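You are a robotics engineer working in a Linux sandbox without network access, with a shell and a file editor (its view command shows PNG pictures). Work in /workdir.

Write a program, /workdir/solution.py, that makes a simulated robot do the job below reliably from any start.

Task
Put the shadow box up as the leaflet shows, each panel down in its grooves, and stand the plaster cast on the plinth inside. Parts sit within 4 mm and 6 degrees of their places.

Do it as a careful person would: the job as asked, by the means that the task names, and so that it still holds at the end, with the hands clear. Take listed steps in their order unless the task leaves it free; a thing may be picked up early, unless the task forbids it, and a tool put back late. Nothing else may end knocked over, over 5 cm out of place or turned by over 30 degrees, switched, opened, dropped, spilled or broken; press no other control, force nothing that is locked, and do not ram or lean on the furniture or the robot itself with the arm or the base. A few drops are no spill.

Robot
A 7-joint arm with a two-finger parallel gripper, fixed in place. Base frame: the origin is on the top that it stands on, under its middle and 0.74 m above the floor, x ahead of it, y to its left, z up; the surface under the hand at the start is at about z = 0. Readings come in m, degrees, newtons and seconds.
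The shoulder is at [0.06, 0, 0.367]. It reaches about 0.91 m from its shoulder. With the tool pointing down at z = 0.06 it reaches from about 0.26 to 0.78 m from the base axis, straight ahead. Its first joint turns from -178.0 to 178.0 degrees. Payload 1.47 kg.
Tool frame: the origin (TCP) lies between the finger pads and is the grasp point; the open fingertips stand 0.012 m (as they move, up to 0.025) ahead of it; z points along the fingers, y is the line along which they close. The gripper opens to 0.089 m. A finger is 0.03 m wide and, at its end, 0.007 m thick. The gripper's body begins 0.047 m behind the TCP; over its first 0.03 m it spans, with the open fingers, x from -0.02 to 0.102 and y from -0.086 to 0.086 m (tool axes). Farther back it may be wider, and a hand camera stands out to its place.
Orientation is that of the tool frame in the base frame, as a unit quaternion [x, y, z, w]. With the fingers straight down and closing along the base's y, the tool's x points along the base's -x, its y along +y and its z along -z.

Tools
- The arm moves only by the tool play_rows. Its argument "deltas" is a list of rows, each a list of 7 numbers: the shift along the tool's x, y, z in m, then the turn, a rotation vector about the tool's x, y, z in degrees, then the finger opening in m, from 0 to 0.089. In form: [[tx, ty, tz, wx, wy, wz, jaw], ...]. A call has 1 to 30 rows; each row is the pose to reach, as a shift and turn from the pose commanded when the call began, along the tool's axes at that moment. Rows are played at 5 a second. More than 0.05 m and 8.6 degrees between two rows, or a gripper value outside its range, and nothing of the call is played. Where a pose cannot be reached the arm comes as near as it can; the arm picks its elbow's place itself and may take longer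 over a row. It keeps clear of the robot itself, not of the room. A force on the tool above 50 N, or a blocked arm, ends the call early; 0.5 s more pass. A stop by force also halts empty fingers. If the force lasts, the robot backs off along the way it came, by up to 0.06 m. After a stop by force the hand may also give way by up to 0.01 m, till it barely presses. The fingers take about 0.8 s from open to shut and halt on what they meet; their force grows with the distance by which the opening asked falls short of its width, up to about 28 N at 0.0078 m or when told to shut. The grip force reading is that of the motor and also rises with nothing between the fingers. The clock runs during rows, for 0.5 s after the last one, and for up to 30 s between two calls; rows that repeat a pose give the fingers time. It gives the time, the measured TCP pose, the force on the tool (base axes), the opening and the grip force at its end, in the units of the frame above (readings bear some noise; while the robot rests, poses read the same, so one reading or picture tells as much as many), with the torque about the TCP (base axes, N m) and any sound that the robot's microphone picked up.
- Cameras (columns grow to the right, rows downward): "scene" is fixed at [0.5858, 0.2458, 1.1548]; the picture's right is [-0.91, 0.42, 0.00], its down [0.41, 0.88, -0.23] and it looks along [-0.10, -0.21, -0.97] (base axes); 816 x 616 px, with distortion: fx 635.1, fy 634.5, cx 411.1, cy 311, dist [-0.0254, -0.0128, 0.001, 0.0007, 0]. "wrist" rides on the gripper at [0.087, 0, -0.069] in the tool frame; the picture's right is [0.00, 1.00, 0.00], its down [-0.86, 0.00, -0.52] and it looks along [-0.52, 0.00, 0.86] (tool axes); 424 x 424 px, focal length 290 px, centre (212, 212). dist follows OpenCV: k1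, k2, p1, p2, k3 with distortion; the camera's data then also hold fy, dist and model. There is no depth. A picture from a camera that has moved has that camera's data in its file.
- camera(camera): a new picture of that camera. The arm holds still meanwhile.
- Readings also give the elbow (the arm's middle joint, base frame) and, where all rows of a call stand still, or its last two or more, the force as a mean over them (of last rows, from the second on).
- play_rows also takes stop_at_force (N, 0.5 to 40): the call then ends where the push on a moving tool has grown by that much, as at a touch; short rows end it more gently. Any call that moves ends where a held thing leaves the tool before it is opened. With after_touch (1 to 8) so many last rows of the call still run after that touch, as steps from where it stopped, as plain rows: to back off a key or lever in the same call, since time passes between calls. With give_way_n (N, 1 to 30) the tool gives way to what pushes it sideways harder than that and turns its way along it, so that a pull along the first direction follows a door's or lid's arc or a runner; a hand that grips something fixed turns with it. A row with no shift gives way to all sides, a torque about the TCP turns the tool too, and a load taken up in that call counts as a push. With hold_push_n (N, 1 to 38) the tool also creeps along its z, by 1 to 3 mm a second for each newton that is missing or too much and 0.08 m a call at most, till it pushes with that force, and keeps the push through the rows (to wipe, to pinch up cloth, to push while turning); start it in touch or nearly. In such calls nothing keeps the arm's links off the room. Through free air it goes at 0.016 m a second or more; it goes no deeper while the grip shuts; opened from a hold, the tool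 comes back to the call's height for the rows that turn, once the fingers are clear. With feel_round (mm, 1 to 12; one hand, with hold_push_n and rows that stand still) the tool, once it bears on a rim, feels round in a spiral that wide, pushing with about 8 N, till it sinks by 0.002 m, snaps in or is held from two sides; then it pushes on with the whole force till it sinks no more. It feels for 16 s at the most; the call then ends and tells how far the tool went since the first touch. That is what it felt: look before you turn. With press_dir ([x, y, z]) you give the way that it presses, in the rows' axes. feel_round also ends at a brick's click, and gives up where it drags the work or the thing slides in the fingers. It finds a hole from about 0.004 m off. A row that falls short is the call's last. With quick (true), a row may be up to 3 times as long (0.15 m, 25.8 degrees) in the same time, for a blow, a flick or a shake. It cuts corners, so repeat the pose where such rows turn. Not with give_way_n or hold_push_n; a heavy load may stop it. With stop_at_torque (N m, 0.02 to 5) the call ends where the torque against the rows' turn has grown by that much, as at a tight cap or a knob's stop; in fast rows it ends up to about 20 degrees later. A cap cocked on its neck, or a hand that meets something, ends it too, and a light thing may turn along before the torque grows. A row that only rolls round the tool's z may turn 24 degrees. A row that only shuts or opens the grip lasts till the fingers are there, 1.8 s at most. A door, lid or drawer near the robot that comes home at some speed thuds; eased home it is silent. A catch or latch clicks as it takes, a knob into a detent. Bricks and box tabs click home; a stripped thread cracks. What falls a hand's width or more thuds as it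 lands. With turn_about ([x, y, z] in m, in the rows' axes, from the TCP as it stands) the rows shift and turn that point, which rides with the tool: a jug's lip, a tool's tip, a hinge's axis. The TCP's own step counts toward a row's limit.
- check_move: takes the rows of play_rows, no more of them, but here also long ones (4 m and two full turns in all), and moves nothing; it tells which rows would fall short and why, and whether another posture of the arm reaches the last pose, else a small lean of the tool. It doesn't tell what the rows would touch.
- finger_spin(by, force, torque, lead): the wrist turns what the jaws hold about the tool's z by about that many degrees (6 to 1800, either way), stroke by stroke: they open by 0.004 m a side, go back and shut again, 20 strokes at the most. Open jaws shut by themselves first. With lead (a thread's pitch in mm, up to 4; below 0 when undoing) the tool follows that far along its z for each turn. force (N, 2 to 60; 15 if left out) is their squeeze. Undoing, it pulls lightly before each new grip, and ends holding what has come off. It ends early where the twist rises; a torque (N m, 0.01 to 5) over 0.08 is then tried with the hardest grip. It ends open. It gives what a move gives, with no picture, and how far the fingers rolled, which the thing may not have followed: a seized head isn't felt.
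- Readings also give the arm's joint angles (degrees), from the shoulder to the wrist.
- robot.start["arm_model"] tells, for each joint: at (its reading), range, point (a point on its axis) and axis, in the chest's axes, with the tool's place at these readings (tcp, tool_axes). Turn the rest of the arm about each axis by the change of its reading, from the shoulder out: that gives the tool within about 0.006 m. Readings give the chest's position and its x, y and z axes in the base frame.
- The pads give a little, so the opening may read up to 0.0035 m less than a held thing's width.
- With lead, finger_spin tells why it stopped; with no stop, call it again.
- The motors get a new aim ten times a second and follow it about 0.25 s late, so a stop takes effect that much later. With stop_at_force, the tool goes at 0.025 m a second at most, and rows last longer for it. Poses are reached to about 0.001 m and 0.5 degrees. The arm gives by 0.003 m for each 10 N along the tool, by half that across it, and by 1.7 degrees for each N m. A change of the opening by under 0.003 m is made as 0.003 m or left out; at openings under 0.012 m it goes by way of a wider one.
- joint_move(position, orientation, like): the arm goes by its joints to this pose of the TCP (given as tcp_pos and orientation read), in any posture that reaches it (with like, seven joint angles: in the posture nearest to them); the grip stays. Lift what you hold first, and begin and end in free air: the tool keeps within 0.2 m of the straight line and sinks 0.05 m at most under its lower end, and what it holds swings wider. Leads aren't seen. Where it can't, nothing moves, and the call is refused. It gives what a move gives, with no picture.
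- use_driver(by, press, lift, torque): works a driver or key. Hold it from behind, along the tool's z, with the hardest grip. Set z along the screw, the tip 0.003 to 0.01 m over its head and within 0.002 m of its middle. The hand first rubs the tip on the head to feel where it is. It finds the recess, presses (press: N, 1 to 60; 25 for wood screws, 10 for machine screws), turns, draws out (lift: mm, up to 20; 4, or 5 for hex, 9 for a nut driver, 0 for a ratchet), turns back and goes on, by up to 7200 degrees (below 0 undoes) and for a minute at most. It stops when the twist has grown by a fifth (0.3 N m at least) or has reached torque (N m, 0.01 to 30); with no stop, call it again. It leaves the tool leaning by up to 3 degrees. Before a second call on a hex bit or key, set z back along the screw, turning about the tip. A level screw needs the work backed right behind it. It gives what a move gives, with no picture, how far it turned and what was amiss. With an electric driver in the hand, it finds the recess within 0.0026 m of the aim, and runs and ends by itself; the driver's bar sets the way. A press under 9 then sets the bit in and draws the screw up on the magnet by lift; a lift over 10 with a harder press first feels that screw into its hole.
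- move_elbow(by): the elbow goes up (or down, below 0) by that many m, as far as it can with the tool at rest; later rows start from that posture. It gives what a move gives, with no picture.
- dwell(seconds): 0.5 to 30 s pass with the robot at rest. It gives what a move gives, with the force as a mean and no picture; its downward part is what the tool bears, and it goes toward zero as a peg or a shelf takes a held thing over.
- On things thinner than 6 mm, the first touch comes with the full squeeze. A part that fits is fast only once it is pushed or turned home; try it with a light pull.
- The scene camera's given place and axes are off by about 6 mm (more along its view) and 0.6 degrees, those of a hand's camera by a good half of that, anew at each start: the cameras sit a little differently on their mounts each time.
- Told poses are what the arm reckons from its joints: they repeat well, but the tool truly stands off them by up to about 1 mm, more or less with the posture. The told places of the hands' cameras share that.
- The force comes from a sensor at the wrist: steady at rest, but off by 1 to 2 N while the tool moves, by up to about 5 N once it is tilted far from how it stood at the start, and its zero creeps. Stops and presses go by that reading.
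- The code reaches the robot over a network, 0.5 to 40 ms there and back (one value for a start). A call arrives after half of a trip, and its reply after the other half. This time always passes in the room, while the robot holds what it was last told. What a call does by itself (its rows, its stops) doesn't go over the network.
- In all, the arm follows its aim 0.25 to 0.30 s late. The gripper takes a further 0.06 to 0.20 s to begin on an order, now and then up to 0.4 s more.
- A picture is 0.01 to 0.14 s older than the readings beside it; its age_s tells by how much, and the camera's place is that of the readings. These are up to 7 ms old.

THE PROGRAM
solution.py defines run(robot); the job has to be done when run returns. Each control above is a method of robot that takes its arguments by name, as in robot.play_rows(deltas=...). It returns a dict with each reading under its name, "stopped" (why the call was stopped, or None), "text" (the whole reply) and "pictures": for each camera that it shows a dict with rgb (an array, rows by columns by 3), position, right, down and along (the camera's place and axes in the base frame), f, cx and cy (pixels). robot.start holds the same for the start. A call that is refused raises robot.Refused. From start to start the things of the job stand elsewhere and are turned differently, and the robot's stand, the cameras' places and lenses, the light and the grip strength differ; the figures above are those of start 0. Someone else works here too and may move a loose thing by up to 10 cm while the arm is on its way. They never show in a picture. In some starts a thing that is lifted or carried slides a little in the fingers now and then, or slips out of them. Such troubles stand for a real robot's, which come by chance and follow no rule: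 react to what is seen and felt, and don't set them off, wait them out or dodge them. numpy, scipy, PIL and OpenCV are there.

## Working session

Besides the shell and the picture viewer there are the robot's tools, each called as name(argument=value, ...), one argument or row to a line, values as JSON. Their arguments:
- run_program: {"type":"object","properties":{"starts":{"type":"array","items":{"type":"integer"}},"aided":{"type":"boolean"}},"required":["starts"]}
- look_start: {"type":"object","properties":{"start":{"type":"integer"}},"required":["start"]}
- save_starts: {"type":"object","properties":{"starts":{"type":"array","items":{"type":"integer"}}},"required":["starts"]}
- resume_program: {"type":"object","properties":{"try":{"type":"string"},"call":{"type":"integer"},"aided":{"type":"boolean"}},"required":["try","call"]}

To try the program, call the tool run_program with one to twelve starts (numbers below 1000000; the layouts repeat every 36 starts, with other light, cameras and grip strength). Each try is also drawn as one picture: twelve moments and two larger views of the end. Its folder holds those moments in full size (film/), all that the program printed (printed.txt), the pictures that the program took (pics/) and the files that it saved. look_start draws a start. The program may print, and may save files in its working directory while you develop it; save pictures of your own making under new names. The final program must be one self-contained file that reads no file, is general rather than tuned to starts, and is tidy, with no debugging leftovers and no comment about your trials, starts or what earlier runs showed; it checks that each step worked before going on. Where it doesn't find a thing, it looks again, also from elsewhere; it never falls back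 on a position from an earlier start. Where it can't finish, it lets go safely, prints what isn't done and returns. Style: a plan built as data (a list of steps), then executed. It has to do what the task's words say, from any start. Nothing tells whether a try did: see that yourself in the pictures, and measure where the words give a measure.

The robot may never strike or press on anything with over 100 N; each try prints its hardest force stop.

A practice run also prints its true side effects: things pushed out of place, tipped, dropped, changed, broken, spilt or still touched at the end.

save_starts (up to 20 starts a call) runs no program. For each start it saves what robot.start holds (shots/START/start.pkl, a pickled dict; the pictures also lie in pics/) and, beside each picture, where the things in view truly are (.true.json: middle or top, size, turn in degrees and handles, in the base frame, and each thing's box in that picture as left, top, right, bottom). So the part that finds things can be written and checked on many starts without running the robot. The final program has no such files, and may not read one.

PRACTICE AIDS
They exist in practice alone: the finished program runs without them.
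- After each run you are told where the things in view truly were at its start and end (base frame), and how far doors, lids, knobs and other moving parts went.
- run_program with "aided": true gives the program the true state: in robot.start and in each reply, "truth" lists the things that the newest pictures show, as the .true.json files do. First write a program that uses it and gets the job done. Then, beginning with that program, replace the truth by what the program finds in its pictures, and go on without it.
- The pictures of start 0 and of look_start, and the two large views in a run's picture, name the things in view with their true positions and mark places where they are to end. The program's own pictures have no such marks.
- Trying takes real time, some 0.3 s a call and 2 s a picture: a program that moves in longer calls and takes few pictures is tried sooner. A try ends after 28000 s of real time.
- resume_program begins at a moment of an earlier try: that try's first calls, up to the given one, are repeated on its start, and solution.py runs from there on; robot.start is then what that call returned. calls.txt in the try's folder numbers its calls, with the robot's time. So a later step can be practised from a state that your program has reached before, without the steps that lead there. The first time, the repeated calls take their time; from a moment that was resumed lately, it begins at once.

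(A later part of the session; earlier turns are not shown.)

View /workdir/tmp/a.png

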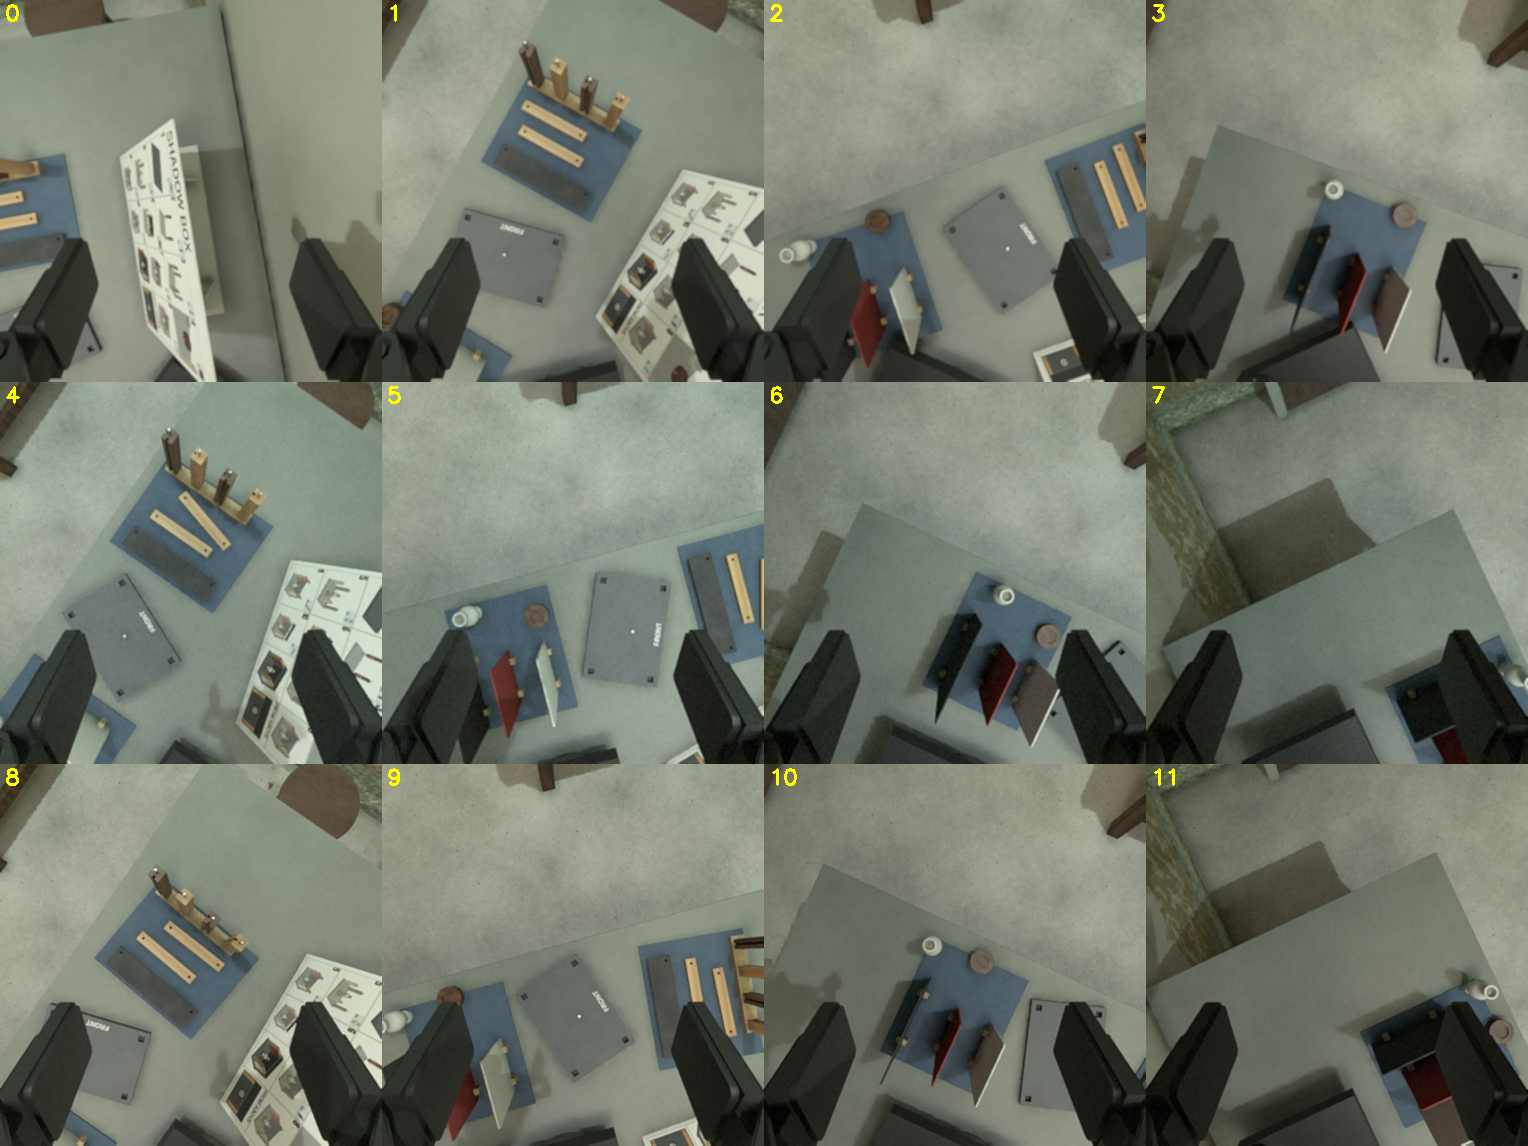

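```bash
cd /workdir && ls && cat mk.sh && wc -l src/* *.py && cat src/10_geometry.py src/20_shapes.py src/25_kit.py
```

```text
__pycache__
cam.py
dev.py
devhead.py
exp1.py
exp2.py
exp3.py
exphead.py
lib0.py
mk.sh
mont.py
pics
runs
shots
solution.py
src
start0
t1.py
t2.py
tmp
tr.py
truthfind.py
#!/bin/sh
cd /workdir; cat src/*.py devhead.py "$@" > solution.py; python -m py_compile solution.py
    77 src/10_geometry.py
   138 src/20_shapes.py
   110 src/25_kit.py
   196 src/30_views.py
   143 src/40_arm.py
   289 src/60_job.py
    14 cam.py
    80 dev.py
    44 devhead.py
    35 exp1.py
    12 exp2.py
     3 exp3.py
    19 exphead.py
    18 lib0.py
    16 mont.py
  1015 solution.py
    31 t1.py
     9 t2.py
     8 tr.py
    15 truthfind.py
  2272 total
import itertools

import cv2
import numpy as np
from scipy.ndimage import gaussian_filter1d
from scipy.spatial import cKDTree
from scipy.spatial.transform import Rotation

MM = 0.001
DEG = np.pi / 180
UP = np.array([0.0, 0.0, 1.0])


# ---------------------------------------------------------------- poses (4 x 4 matrices)

def pose(place=(0, 0, 0), axes=np.eye(3)):
    result = np.eye(4)
    result[:3, :3] = axes
    result[:3, 3] = place
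    return result


def shift(x=0.0, y=0.0, z=0.0):
    return pose((x, y, z))


def turn(axis, degrees):
    return pose(axes=Rotation.from_euler(axis, degrees, degrees=True).as_matrix())


def twist(step):
    """The pose for a shift and a rotation vector."""
    return pose(step[:3], Rotation.from_rotvec(step[3:6]).as_matrix())


def untwist(frame):
    return np.r_[frame[:3, 3], Rotation.from_matrix(frame[:3, :3]).as_rotvec()]


def inv(frame):
    return pose(-frame[:3, :3].T @ frame[:3, 3], frame[:3, :3].T)


def apply(frame, points):
    return np.asarray(points) @ frame[:3, :3].T + frame[:3, 3]


def unit(vectors):
    return vectors / (np.linalg.norm(vectors, axis=-1, keepdims=True) + 1e-12)


def heading(vector):
    return np.degrees(np.arctan2(vector[1], vector[0]))


def wrap(degrees):
    return (degrees + 180) % 360 - 180


def tilt(frame):
    return np.degrees(np.arccos(np.clip(frame[2, 2], -1, 1)))


def upright(place, yaw=0.0):
    return pose(place) @ turn("z", yaw)


def hand_pose(place, yaw, lean=0.0):
    """Fingers down, the camera's side towards yaw; a lean raises that side."""
    return upright(place, yaw) @ turn("x", 180) @ turn("y", lean)


def spread(shifts, turns):
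    """How far a pose may be off: three shifts in mm and three turns in degrees."""
    return np.r_[np.multiply(shifts, MM), np.multiply(turns, DEG)]


# ---------------------------------------------------------------- shapes (given in mm, kept in m)

class Shape:
    """A solid of boxes and at most one turned body, with the edges that a camera can see on it."""

    def __init__(self):
        self.boxes = []
        self.profile = self.contour = None
        self.points = np.zeros((0, 3))
        self.tangents = np.zeros((0, 3))
        self.edge_ids = np.zeros(0, int)

    def _add_edge(self, points, tangents):
        self.edge_ids = np.r_[self.edge_ids, np.full(len(points), len(self.points))]
        self.points = np.r_[self.points, points * MM]
        self.tangents = np.r_[self.tangents, np.broadcast_to(unit(tangents), points.shape)]

    def line(self, a, b):
        a, b = np.array(a, float), np.array(b, float)
        length = np.linalg.norm(b - a)
        count = max(2, int(length / np.clip(length / 12, 0.8, 2.5)))
        margin = min(1.2 / length, 0.35)
        self._add_edge(a + np.linspace(margin, 1 - margin, count)[:, None] * (b - a), b - a)
        return self

    def loop(self, corners, z):
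        for a, b in zip(corners, corners[1:] + corners[:1]):
            self.line((*a, z), (*b, z))
        return self

    def ring(self, x, y, z, radius):
        angle = np.linspace(0, 2 * np.pi, max(20, int(radius * 3)), endpoint=False)
        cos, sin = np.cos(angle), np.sin(angle)
        self._add_edge(np.c_[x + radius * cos, y + radius * sin, z + 0 * cos], np.c_[-sin, cos, 0 * cos])
        return self

    def box(self, xs, ys, zs):
        self.boxes.append(np.sort([xs, ys, zs]).T * MM)
        return self

    def prism(self, corners, low, high):
        xs, ys = np.array(corners).T
        for corner in corners:
            self.line((*corner, low), (*corner, high))
        return self.loop(corners, low).loop(corners, high).box((min(xs), max(xs)), (min(ys), max(ys)), (low, high))

    def turned(self, profile):
        """A body of revolution from (height, radius) pairs, bottom first."""
        self.profile = np.array(profile, float) * MM
        slopes = np.diff(self.profile[:, 1]) / np.diff(self.profile[:, 0])
        heights = np.arange(self.profile[0, 0] + MM, self.profile[-1, 0] - MM / 2, MM)
        self.contour = [(z, slopes[np.searchsorted(self.profile[:, 0], z) - 1]) for z in heights]
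        for z, below, above in zip(self.profile[1:, 0], slopes, slopes[1:]):
            self.contour += [(z, slope) for slope in np.arange(above, below, 0.03)]
        return self

    def radius(self, z):
        return np.interp(z, *self.profile.T, left=-1, right=-1)

    def edges(self, eye):
        """Points, directions and numbers of all edges, with the outline that is seen from eye."""
        if self.profile is None:
            return self.points, self.tangents, self.edge_ids
        z, slope = np.transpose(self.contour)
        radius = self.radius(z)
        cos = (radius + slope * (eye[2] - z)) / (np.hypot(eye[0], eye[1]) + 1e-9)
        z, radius, slope, cos = (np.tile(v[abs(cos) < 0.98], 2) for v in (z, radius, slope, cos))
        side = np.repeat([1, -1], len(z) // 2)
        angle = np.arctan2(eye[1], eye[0]) + side * np.arccos(cos)
        points = np.c_[radius * np.cos(angle), radius * np.sin(angle), z]
        tangents = unit(np.cross(np.c_[np.cos(angle), np.sin(angle), -slope], eye - points))
        return np.r_[self.points, points], np.r_[self.tangents, tangents], np.r_[self.edge_ids, side - 2]

    def hides(self, eye, points, grow=-0.1 * MM):
        """Which of the points lie behind this solid, seen from eye."""
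        rays = points - eye
        rays[abs(rays) < 1e-9] = 1e-9
        hidden = np.zeros(len(points), bool)
        for low, high in self.boxes:
            a, b = (low - grow - eye) / rays, (high + grow - eye) / rays
            enter, leave = np.minimum(a, b).max(1), np.maximum(a, b).min(1)
            hidden |= (enter < leave) & (enter < 1) & (leave > 0)
        if self.profile is not None:
            way = unit(-rays)
            nearest = ((self.profile[:, 0].mean() * UP - points) * way).sum(1)
            reach = np.maximum(nearest[:, None] + np.arange(-50, 50, 1.5) * MM, 0)
            path = points[:, None] + reach[..., None] * way[:, None]
            inside = np.hypot(path[..., 0], path[..., 1]) < self.radius(path[..., 2]) + 3 * min(grow, 0) + max(grow, 0)
            inside &= (path[..., 2] > self.profile[0, 0] - grow) & (path[..., 2] < self.profile[-1, 0] + grow)
            hidden |= inside.any(1)
        return hidden

    def distance(self, points):
        """How far each point lies outside this solid (below 0: inside)."""
        result = np.full(len(points), np.inf)
        for low, high in self.boxes:
            gap = np.maximum(low - points, points - high)
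            result = np.minimum(result, np.linalg.norm(np.maximum(gap, 0), axis=1) + np.minimum(gap.max(1), 0))
        return result

    def skin(self, step=5 * MM):
        """Points all over the surface."""
        parts = []
        for low, high in self.boxes:
            ticks = [np.linspace(a, b, int((b - a) / step) + 2) for a, b in zip(low, high)]
            grid = np.stack(np.meshgrid(*ticks), -1).reshape(-1, 3)
            parts.append(grid[((grid == low) | (grid == high)).any(1)])
        if self.profile is not None:
            z, angle = np.meshgrid(np.linspace(*self.profile[[0, -1], 0], 16), np.arange(0, 360, 15) * DEG)
            parts.append(np.stack([self.radius(z) * np.cos(angle), self.radius(z) * np.sin(angle), z], -1).reshape(-1, 3))
        return np.concatenate(parts)


def rectangle(length, width, x=0.0, y=0.0):
    return [(x + i * length / 2, y + j * width / 2) for i, j in ((1, 1), (-1, 1), (-1, -1), (1, -1))]


def fingertip(opening):
    """How far the fingertips stand ahead of the TCP."""
    return np.interp(opening, [0.0, 0.025, 0.05, 0.07, 0.089], [0.025, 0.0248, 0.0228, 0.019, 0.012])


def hand_shape(opening):
    """Fingers, linkage, body, camera and wrist, in the tool's frame."""
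    half, tip = opening / MM / 2, fingertip(opening) / MM
    link = np.interp(half, [2, 12.5, 25, 44.5], [56, 65, 75, 87])
    hand = Shape()
    for side in (1, -1):
        hand.box((-16, 16), (side * half, side * (half + 7)), (tip - 42, tip))
        hand.box((-10, 10), (side * half, side * (half + 13)), (tip - 44, tip - 9))
        hand.box((-16, 16), (side * (half + 3), side * (half + 20)), (tip - 75, tip - 42))
        hand.box((-16, 16), (side * (half + 3), side * (half + link + 20) / 2), (tip - 75, tip - 51))
        hand.box((-16, 16), (side * 20, side * link), (-100, tip - 59))
    hand.box((-26, 26), (-55, 55), (-85, -47)).box((-33, 33), (-55, 55), (-125, -85))
    hand.box((-45, 45), (-58, 58), (-260, -125)).box((-59, -30), (-22, 22), (-128, -82))
    return hand.box((76, 115), (-18, 18), (-108, -64)).box((30, 80), (-8, 8), (-132, -92))


# ---------------------------------------------------------------- the kit

SOCKET_X, SOCKET_Y = 110, 72
FLOOR_TOP = 18 * MM
POST_LENGTH, TENON, PIN = 150, 14, 20
PANEL_HEIGHT = 149
PIVOT_Y = -12


def floor_shape():
    """Origin in the middle of the top face; the front is towards -y."""
    shape = Shape().prism(rectangle(256, 180), -18, 0).ring(0, PIVOT_Y, 9, 2.9)
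    for x, y in rectangle(2 * SOCKET_X, 2 * SOCKET_Y):
        shape.loop(rectangle(15, 15, x, y), 0)
    return shape


def post_shape(corner):
    """Origin at the foot of the pin; one groove faces -y and a corner post's second one +x."""
    w, g, d = 11.9, 2.75, 6
    outline = [(w, w), (-w, w), (-w, -w), (-g, -w), (-g, -d), (g, -d), (g, -w), (w, -w)]
    if corner:
        outline += [(w, -g), (d, -g), (d, g), (w, g)]
    shape = Shape().prism(outline, -POST_LENGTH, 0).ring(0, 0, PIN, 1.9)
    return shape.box((-2.5, 2.5), (-2.5, 2.5), (0, PIN - 0.5)).box((-7, 7), (-7, 7), (-POST_LENGTH - TENON, -POST_LENGTH))


def panel_shape(length):
    """Origin in the middle of the top edge."""
    return Shape().prism(rectangle(length, 4), -PANEL_HEIGHT, 0)


def plate_shape(length, width, thickness, hole_x, hole_y):
    """Origin in the middle of the top face."""
    shape = Shape().prism(rectangle(length, width), -thickness, 0)
    return shape.ring(hole_x, hole_y, 0, 3.6).ring(-hole_x, hole_y, 0, 3.6)


def plinth_shape():
    """Origin in the middle of the top."""
    return Shape().turned([(-22, 29), (0, 29)]).ring(0, 0, 0, 29).ring(0, 0, -22, 29).ring(0, 0, 0, 16.6)


def cast_shape():
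    """Origin in the middle of the mouth."""
    profile = [(0, 15.3), (8, 15.3), (15, 7), (20, 13.5), (24, 17), (30, 19.7), (42, 22.2), (48, 22.2), (55, 21.4),
               (68, 12), (75, 9.4), (89, 14.9), (91, 14.9)]
    shape = Shape().turned([(z - 91, radius) for z, radius in profile])
    return shape.ring(0, 0, 0, 14.9).ring(0, 0, 0, 10.8).ring(0, 0, -83, 15.3).ring(0, 0, -91, 15.3)


class Kind:
    """A sort of part: its shape, the ways to hold it and how it goes into its place.

    grips are (pose of the tool on the part, width between the pads, cost); turns are the turns about its own
    z that leave it the same; entry is how far it travels from first meeting its seat till it is home."""

    def __init__(self, name, shape, grips, turns, entry, gap=8):
        self.name, self.shape, self.grips, self.entry, self.gap = name, shape, grips, entry * MM, gap * MM
        self.turns = [turn("z", degrees) for degrees in turns]
        self.skin = shape.skin()


def grips(width, depth, yaws, leans=(0,), aside=0, backs=(0,), cost=0.0):
    """Grips with the TCP depth mm under the part's origin, aside mm towards the camera and back mm less deep."""
    return [(turn("z", yaw) @ hand_pose((aside * MM, 0, -depth * MM), 0, lean) @ shift(z=-back * MM), width * MM,
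             cost + abs(lean) / 30 + (lean < 0) * 0.5 + back / 4)
            for yaw in yaws for lean in leans for back in backs]


ROUND, SQUARE, ENDS = range(0, 360, 15), range(0, 360, 90), (0, 180)
POST_GRIPS = grips(24, 15, SQUARE, (0, 12, 22, 30)) + grips(24, 30, SQUARE, (45, -45), backs=(20, 24, 28))
CAST_GRIPS = (grips(45.5, 38, ROUND) + grips(30, 3, ROUND, cost=2)
              + grips(46, 45, ENDS, (40, 50, 60, -30, -40, -50), backs=(0, 5, 10, 14)))

FLOOR = Kind("stage floor", floor_shape(), [], [0], 0)
CORNER_POST = Kind("corner post", post_shape(True), POST_GRIPS, [0], TENON)
END_POST = Kind("end post", post_shape(False), POST_GRIPS, [0], TENON)
PLINTH = Kind("plinth", plinth_shape(), grips(58, -2, ROUND, backs=(0, 2, 4, 6)), ROUND, 9)
CAST = Kind("cast", cast_shape(), CAST_GRIPS, ROUND, 6)
BACK_PANEL = Kind("back panel", panel_shape(206), grips(4, 20, ENDS, aside=35), ENDS, POST_LENGTH, gap=12)
RED_PANEL = Kind("red panel", panel_shape(130), grips(4, 20, ENDS), ENDS, POST_LENGTH, gap=12)
WHITE_PANEL = Kind("white panel", panel_shape(130), grips(4, 20, ENDS), ENDS, POST_LENGTH, gap=12)
RAIL = Kind("tie rail", plate_shape(168, 24, 10, SOCKET_Y, 0), grips(24, -17, ENDS, backs=(0, 1.5, 3)), ENDS, PIN, gap=6)
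ROOF = Kind("roof shade", plate_shape(244, 56, 6, SOCKET_X, 16), grips(56, -11, ENDS, aside=25), [0], PIN - 10)


class Step:
    """One part to be fitted; its place is given in the floor's frame, in mm and degrees."""

    def __init__(self, name, kind, x, y, z, yaw):
        self.name, self.kind, self.place = name, kind, upright(np.array([x, y, z]) * MM, yaw)


PLAN = [
    Step("back left post", CORNER_POST, -SOCKET_X, SOCKET_Y, POST_LENGTH, 0),
    Step("back right post", CORNER_POST, SOCKET_X, SOCKET_Y, POST_LENGTH, -90),
    Step("front left post", END_POST, -SOCKET_X, -SOCKET_Y, POST_LENGTH, 180),
    Step("front right post", END_POST, SOCKET_X, -SOCKET_Y, POST_LENGTH, 180),
    Step("plinth", PLINTH, 0, PIVOT_Y, 22, 0),
    Step("plaster cast", CAST, 0, PIVOT_Y, 22 - 6 + 91, 0),
    Step("back panel", BACK_PANEL, 0, SOCKET_Y, PANEL_HEIGHT, 0),
    Step("red panel", RED_PANEL, -SOCKET_X, 0, PANEL_HEIGHT, 90),
    Step("white panel", WHITE_PANEL, SOCKET_X, 0, PANEL_HEIGHT, 90),
    Step("left tie rail", RAIL, -SOCKET_X, 0, POST_LENGTH + 10, 90),
    Step("right tie rail", RAIL, SOCKET_X, 0, POST_LENGTH + 10, 90),
    Step("roof shade", ROOF, 0, SOCKET_Y - 16, POST_LENGTH + 16, 0),
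]
```

```bash
cd /workdir && cat src/30_views.py src/40_arm.py
```

```text
# ---------------------------------------------------------------- pictures and edge fitting

MOUNT = pose((0.0866, 0, -0.0694), [[0, -0.85599, -0.51699], [1, 0, 0], [0, -0.51699, 0.85599]])
GAMMA = 2.2


class View:
    """A picture of the wrist camera. mount_error is shared by all views and found by calibration."""

    def __init__(self, picture, opening, mount_error):
        axes = Rotation.from_matrix(np.c_[picture["right"], picture["down"], picture["along"]]).as_matrix()
        self.told = pose(picture["position"], axes)
        self.tool = self.told @ inv(MOUNT)
        self.mount_error = mount_error
        self.opening = opening
        self.focal = picture["f"]
        self.centre = np.array([picture["cx"], picture["cy"]]) - 0.5
        self.image = cv2.GaussianBlur(np.asarray(picture["rgb"], np.float32), (0, 0), 0.6)
        self.light = cv2.GaussianBlur((np.asarray(picture["rgb"], np.float32) / 255) ** GAMMA, (0, 0), 0.6)
        self.size = np.array(self.image.shape[1::-1])
        self.hand = hand_shape(opening)

    @property
    def camera(self):
        return self.told @ self.mount_error

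    def project(self, points):
        local = apply(inv(self.camera), points)
        return self.focal * local[..., :2] / np.maximum(local[..., 2:], 1e-4) + self.centre

    def in_frame(self, pixels, margin=3):
        return ((pixels > margin) & (pixels < self.size - 1 - margin)).all(-1)

    def hidden(self, points, solids, grow):
        eye = self.camera[:3, 3]
        hidden = np.zeros(len(points), bool)
        for shape, frame in solids:
            back = inv(frame)
            hidden |= shape.hides(apply(back, eye), apply(back, points), grow)
        return hidden


def sample(image, pixels, outside=0):
    pixels = pixels.astype(np.float32)
    return cv2.remap(image, pixels[..., 0], pixels[..., 1], cv2.INTER_LINEAR, borderValue=(outside,) * 4)


class Edges:
    """The edges of a shape that one view should show, and the picture's own edges across each of them."""

    STEP = 0.5

    def __init__(self, view, shape, frame, others, reach):
        self.view = view
        eye = apply(inv(frame), view.camera[:3, 3])
        local, tangents, ids = shape.edges(eye)
        points = apply(frame, local)
        pixels = view.project(points)
        along = view.project(points + 0.1 * MM * tangents @ frame[:3, :3].T) - pixels
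        keep = view.in_frame(pixels) & ~shape.hides(eye, local)
        keep &= np.linalg.norm(along, axis=1) > 0.01
        keep[keep] = self._lone(pixels[keep], unit(along[keep]), ids[keep])
        keep[keep] = ~view.hidden(points[keep], others, 1.0 * MM)
        keep[keep] = ~view.hidden(points[keep], [(finger_shape(view.opening), view.tool)], 0.0)
        self.points, self.pixels = points[keep], pixels[keep]
        along = unit(along[keep])
        self.normals = along[:, ::-1] * [1, -1]
        self.offsets = np.arange(-reach, reach + self.STEP / 2, self.STEP)
        if not keep.any():
            self.weights, self.strength, self.peaks = np.zeros(0), *np.zeros((2, 0, len(self.offsets)))
            return
        crowd = cKDTree(self.pixels).query_ball_point(self.pixels, 2.0, return_length=True)
        self.weights = 1.0 / crowd
        across = self.pixels[:, None] + self.offsets[:, None] * self.normals[:, None]
        light = np.mean([sample(view.light, np.clip(across + k * along[:, None], 0, view.size - 1)) for k in (-1, 0, 1)], 0)
        slope = np.linalg.norm(gaussian_filter1d(light, 1.2, axis=1, order=1, mode="nearest"), axis=2) / self.STEP
        left, right = np.roll(slope, 1, 1), np.roll(slope, -1, 1)
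        is_peak = (slope > left) & (slope >= right)
        is_peak[:, [0, -1]] = False
        contrast = slope * 255 / GAMMA * (light.mean(2) + 1e-3) ** (1 / GAMMA - 1)
        self.strength = np.where(is_peak & (contrast > 1.2), contrast ** 2 / (contrast ** 2 + 3.0 ** 2), 0)
        self.peaks = self.offsets + self.STEP * (left - right) / (2 * np.minimum(left - 2 * slope + right, -1e-9))

    @staticmethod
    def _lone(pixels, along, ids):
        """Edges that run close beside another blur into it and can't be measured."""
        lone = np.ones(len(pixels), bool)
        if len(pixels):
            i, j = cKDTree(pixels).query_pairs(4.5, output_type="ndarray").T
            gap = abs(((pixels[i] - pixels[j]) * along[i][:, ::-1] * [1, -1]).sum(1))
            close = (ids[i] != ids[j]) & (abs((along[i] * along[j]).sum(1)) > 0.9) & (gap > 0.7) & (gap < 2.8)
            lone[i[close]] = lone[j[close]] = False
        return lone

    def linearise(self, move, axes):
        """Where the edges lie across their lines after a move, and how that changes with the pose and the mount."""
        camera = self.view.camera
        points = apply(move, self.points)
        seen = apply(inv(camera), points)
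        offset = ((self.view.project(points) - self.pixels) * self.normals).sum(1)
        slope = np.c_[self.normals, -(self.normals * seen[:, :2]).sum(1) / seen[:, 2]] * self.view.focal / seen[:, 2:]
        in_axes = slope @ camera[:3, :3].T @ axes[:3, :3]
        return offset, np.c_[in_axes, np.cross(apply(inv(axes), points), in_axes), -slope, -np.cross(seen, slope)]

    def match(self, offset, width):
        """The picture's edge nearest to each of the shape's, and how much it counts."""
        merit = self.strength * np.exp(-0.5 * np.minimum((self.peaks - offset[:, None]) / width, 9) ** 2)
        rows, best = np.arange(len(merit)), merit.argmax(1)
        return np.where(merit[rows, best] > 0, self.peaks[rows, best], offset), merit[rows, best]

    def merit_table(self, width):
        kernel = np.exp(-0.5 * ((self.offsets[:, None] - self.offsets) / width) ** 2).astype(np.float32)
        table = (self.strength.astype(np.float32)[:, :, None] * kernel).max(1)
        table[:, [0, -1]] = 0
        return table * self.weights[:, None]


def finger_shape(opening):
    """What the fingers hide from the wrist camera, with a margin on all but the pads' faces."""
    half, tip = opening / MM / 2, fingertip(opening) / MM
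    fingers = Shape()
    for side in (1, -1):
        fingers.box((-18, 18), (side * (half - 1), side * (half + 10)), (tip - 45, tip + 2))
        fingers.box((-18, 18), (side * half, side * (half + 16)), (tip - 60, tip - 7))
        fingers.box((-18, 18), (side * half, side * (half + 30)), (tip - 70, tip - 40))
    return fingers


class Fit:
    """The outcome of a fit: the move that it asks, the first solid's new pose, the share and count of edges met."""

    def __init__(self, move, frame, share, support):
        self.move, self.pose = twist(untwist(move)), twist(untwist(move @ frame))
        self.share, self.support = share, support


def find_edges(views, solids, move, others, reach):
    moved = [(shape, move @ frame) for shape, frame in solids]
    return [Edges(view, *solid, [*others, *moved[:i], *moved[i + 1:]], reach)
            for view in views for i, solid in enumerate(moved)]


def search(views, solids, leeway, others, axes):
    """The move within leeway with which most of the solids' edges meet edges of the pictures."""
    still = np.eye(4)
    slopes = np.concatenate([edges.linearise(still, axes)[1][:, :6] for edges in find_edges(views, solids, still, others, 1)])
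    if len(slopes) < 8:
        return still
    reach = float(np.clip(np.round(2.5 * np.percentile(np.linalg.norm(slopes * leeway, axis=1), 80)), 4, 40))
    found = find_edges(views, solids, still, others, reach)
    stride = slice(None, None, max(1, len(slopes) // 350))
    slopes = slopes[stride].astype(np.float32)
    random = np.random.default_rng(0)
    steps = random.normal(size=(5000, 6)) * leeway
    steps[0] = 0
    for width in np.geomspace(max(reach / 8, 1.0), 0.8, 5):
        table = np.concatenate([edges.merit_table(width) for edges in found])[stride]
        columns = np.rint((steps.astype(np.float32) @ slopes.T + reach) / Edges.STEP).astype(np.int32)
        merit = table[np.arange(len(table)), np.clip(columns, 0, table.shape[1] - 1)].sum(1)
        merit -= 0.005 * merit.max() * ((steps / leeway) ** 2).sum(1)
        best = steps[np.argsort(-merit)[:40]]
        jitter = np.linalg.inv(slopes.T @ slopes / len(slopes) * (2.5 / width) ** 2 + np.diag(9 / leeway ** 2))
        steps = np.r_[best, np.repeat(best, 40, 0) + random.normal(size=(1600, 6)) @ np.linalg.cholesky(jitter).T]
    return axes @ twist(best[0]) @ inv(axes)


def fit(views, solids, leeway, others=(), axes=None, mount_leeway=None, widths=(1.5, 0.9, 0.6), wide=True):
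    """Moves solids, (shape, pose) pairs, as one onto the edges in the views.

    leeway is given along axes (else the first solid's own); others are solids that may hide them."""
    axes = solids[0][1] if axes is None else axes
    move = search(views, solids, leeway, others, axes) if wide else np.eye(4)
    priors = leeway if mount_leeway is None else np.r_[leeway, mount_leeway]
    share = support = 0.0
    for width in widths:
        found, since = find_edges(views, solids, move, others, max(4.0, round(3 * width))), inv(move)
        weights = np.concatenate([edges.weights for edges in found])
        if len(weights) < 8:
            break
        found = [edges for edges in found if len(edges.weights)]
        for _ in range(4):
            offsets, slopes = zip(*(edges.linearise(move @ since, axes) for edges in found))
            peaks, merits = zip(*(edges.match(offset, width) for edges, offset in zip(found, offsets)))
            misses, merit = np.concatenate(peaks) - np.concatenate(offsets), np.concatenate(merits)
            slopes = np.concatenate(slopes)[:, :len(priors)]
            weighted = slopes * (weights * merit / 0.7 ** 2)[:, None]
            so_far = np.r_[untwist(inv(axes) @ move @ axes), untwist(views[0].mount_error)][:len(priors)]
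            step = np.linalg.solve(weighted.T @ slopes + np.diag(priors ** -2.0), weighted.T @ misses - so_far / priors ** 2)
            move = axes @ twist(step) @ inv(axes) @ move
            if mount_leeway is not None:
                views[0].mount_error[:] = views[0].mount_error @ twist(step[6:])
        support = (weights * merit).sum()
        share = support / weights.sum()
    return Fit(move, solids[0][1], share, support)


# ---------------------------------------------------------------- the arm

class Trouble(Exception):
    """A step didn't work out."""


class Kinematics:
    """Picks postures with the elbow up and the joints clear of their limits."""

    def __init__(self, start):
        model = start["arm_model"]
        chest = pose(start["chest position"], np.transpose(start["chest axes"]))
        self.at = np.radians(model["at"])
        self.limits = np.radians(model["range"]) + np.radians([7, -7])
        self.points = apply(chest, model["point"])
        self.axes = unit(np.array(model["axis"]) @ chest[:3, :3].T)
        self.tool = chest @ pose(model["tcp"], Rotation.from_matrix(np.transpose(model["tool_axes"])).as_matrix())

    def forward(self, joints):
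        """The tool's pose and its change with each joint."""
        turns = Rotation.from_rotvec(self.axes * (joints - self.at)[:, None]).as_matrix()
        frame, points, axes = np.eye(4), [], []
        for point, axis, rotation in zip(self.points, self.axes, turns):
            points.append(apply(frame, point))
            axes.append(frame[:3, :3] @ axis)
            frame = frame @ pose(point - rotation @ point, rotation)
        frame = frame @ self.tool
        return frame, np.c_[np.cross(axes, frame[:3, 3] - np.array(points)), axes].T

    def descend(self, target, joints):
        scale = np.array([1, 1, 1, 0.3, 0.3, 0.3])
        for _ in range(40):
            frame, slopes = self.forward(joints)
            miss = scale * np.r_[target[:3, 3] - frame[:3, 3], untwist(target @ inv(frame))[3:]]
            if np.linalg.norm(miss) < 0.2 * MM:
                return joints
            slopes = slopes * scale[:, None]
            for _ in range(2):
                step = slopes.T @ np.linalg.solve(slopes @ slopes.T + 3e-4 * np.eye(6), miss)
                slopes[:, (joints + step < self.limits[:, 0]) & (joints <= self.limits[:, 0])] = 0
                slopes[:, (joints + step > self.limits[:, 1]) & (joints >= self.limits[:, 1])] = 0
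            joints = np.clip(joints + step * min(1, 0.5 / (abs(step).max() + 1e-9)), *self.limits.T)
        return None

    @staticmethod
    def strain(joints):
        """Grows with a swung elbow, a stretched or folded arm and a wrist near its limits."""
        j = np.degrees(joints)
        return (abs(j[2]) / 60 + abs(j[4]) / 120 + max(0, 48 - j[3]) / 12 + max(0, j[3] - 160) / 5
                + max(0, abs(j[6]) - 150) / 20 + max(0, -20 - j[5]) / 20)

    def posture(self, target):
        """Joint angles for this pose of the tool, or None."""
        wrist = target[:3, 3] - 0.25 * target[:3, 2] - self.points[0]
        azimuth = heading(wrist)
        roll = wrap(azimuth - heading(target[:3, 1]) - 90)
        found = []
        for swing in (0, 35, -35):
            last = np.clip(roll, -160, 160) if swing == 0 or abs(roll) < 120 else 150 * np.sign(swing)
            joints = self.descend(target, np.radians([azimuth - swing, 10, swing, 115, 0, 55, last]))
            if joints is not None:
                found.append(joints)
                if self.strain(joints) < 1:
                    break
        return min(found, key=self.strain, default=None)

    def effort(self, target):
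        joints = self.posture(target)
        return np.inf if joints is None else self.strain(joints)


class Arm:
    """Moves the robot and keeps its latest readings."""

    def __init__(self, robot):
        self.robot = robot
        self.state = robot.start
        self.kinematics = Kinematics(robot.start)
        self.jaw = min(robot.start["opening"], 0.089)
        self.mount_error = np.eye(4)
        self.bias = np.zeros(3)
        self.aim = self.tool

    @property
    def tool(self):
        """The tool's pose, reckoned like the places of the camera."""
        return pose(self.state["tcp_pos"] + self.bias, Rotation.from_quat(self.state["orientation"]).as_matrix())

    @property
    def opening(self):
        return self.state["opening"]

    def look(self):
        view = View(self.robot.camera(camera="wrist")["pictures"]["wrist"], self.opening, self.mount_error)
        change = view.tool[:3, 3] - self.tool[:3, 3]
        self.bias, self.aim = self.bias + change, pose(change) @ self.aim
        return view

    def rest(self, seconds=0.5):
        """Waits, and gives the mean force meanwhile."""
        self.state = self.robot.dwell(seconds=seconds)
        return np.array(self.state.get("mean force", self.state["force"]))

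    def swing(self, target):
        """Goes to a pose by the joints, through free air."""
        joints = self.kinematics.posture(target)
        if joints is None:
            raise Trouble("a pose is out of reach")
        try:
            self.state = self.robot.joint_move(position=(target[:3, 3] - self.bias).tolist(),
                                               orientation=Rotation.from_matrix(target[:3, :3]).as_quat().tolist(),
                                               like=np.degrees(joints).tolist())
        except self.robot.Refused as refusal:
            raise Trouble(f"a move was refused ({refusal})") from None
        self.aim = self.tool if self.state["stopped"] else target
        return self.state["stopped"]

    def play(self, steps, **options):
        """Plays rows and keeps track of the pose that is commanded after them."""
        self.state = self.robot.play_rows(deltas=[[*map(float, step[:3]), *np.degrees(step[3:]).tolist(), float(self.jaw)]
                                                  for step in steps], **options)
        stopped, last = self.state["stopped"], steps[-1]
        if not stopped:
            self.aim = twist(untwist(self.aim @ twist(last)))
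        elif "on the row's line" in stopped:
            self.aim = self.aim @ twist(last * (apply(inv(self.aim), self.tool[:3, 3]) @ last[:3]) / (last[:3] @ last[:3]))
        else:
            self.aim = self.tool
        return stopped

    def glide(self, target, speed=0.15, **options):
        """Goes straight to a pose; gives the reason if it was stopped."""
        step = untwist(inv(self.aim) @ target)
        rows = int(max(np.linalg.norm(step[:3]) / min(speed / 5, 0.045), np.linalg.norm(step[3:]) / (7 * DEG))) + 1
        if rows > 30:
            return self.glide(self.aim @ twist(step / 2), speed, **options) or self.glide(target, speed, **options)
        return self.play(step * np.linspace(0, 1, rows + 1)[1:, None], **options)

    def set_jaw(self, opening):
        self.jaw = float(np.clip(opening, 0, 0.089))
        self.play(np.zeros((2, 6)))
```

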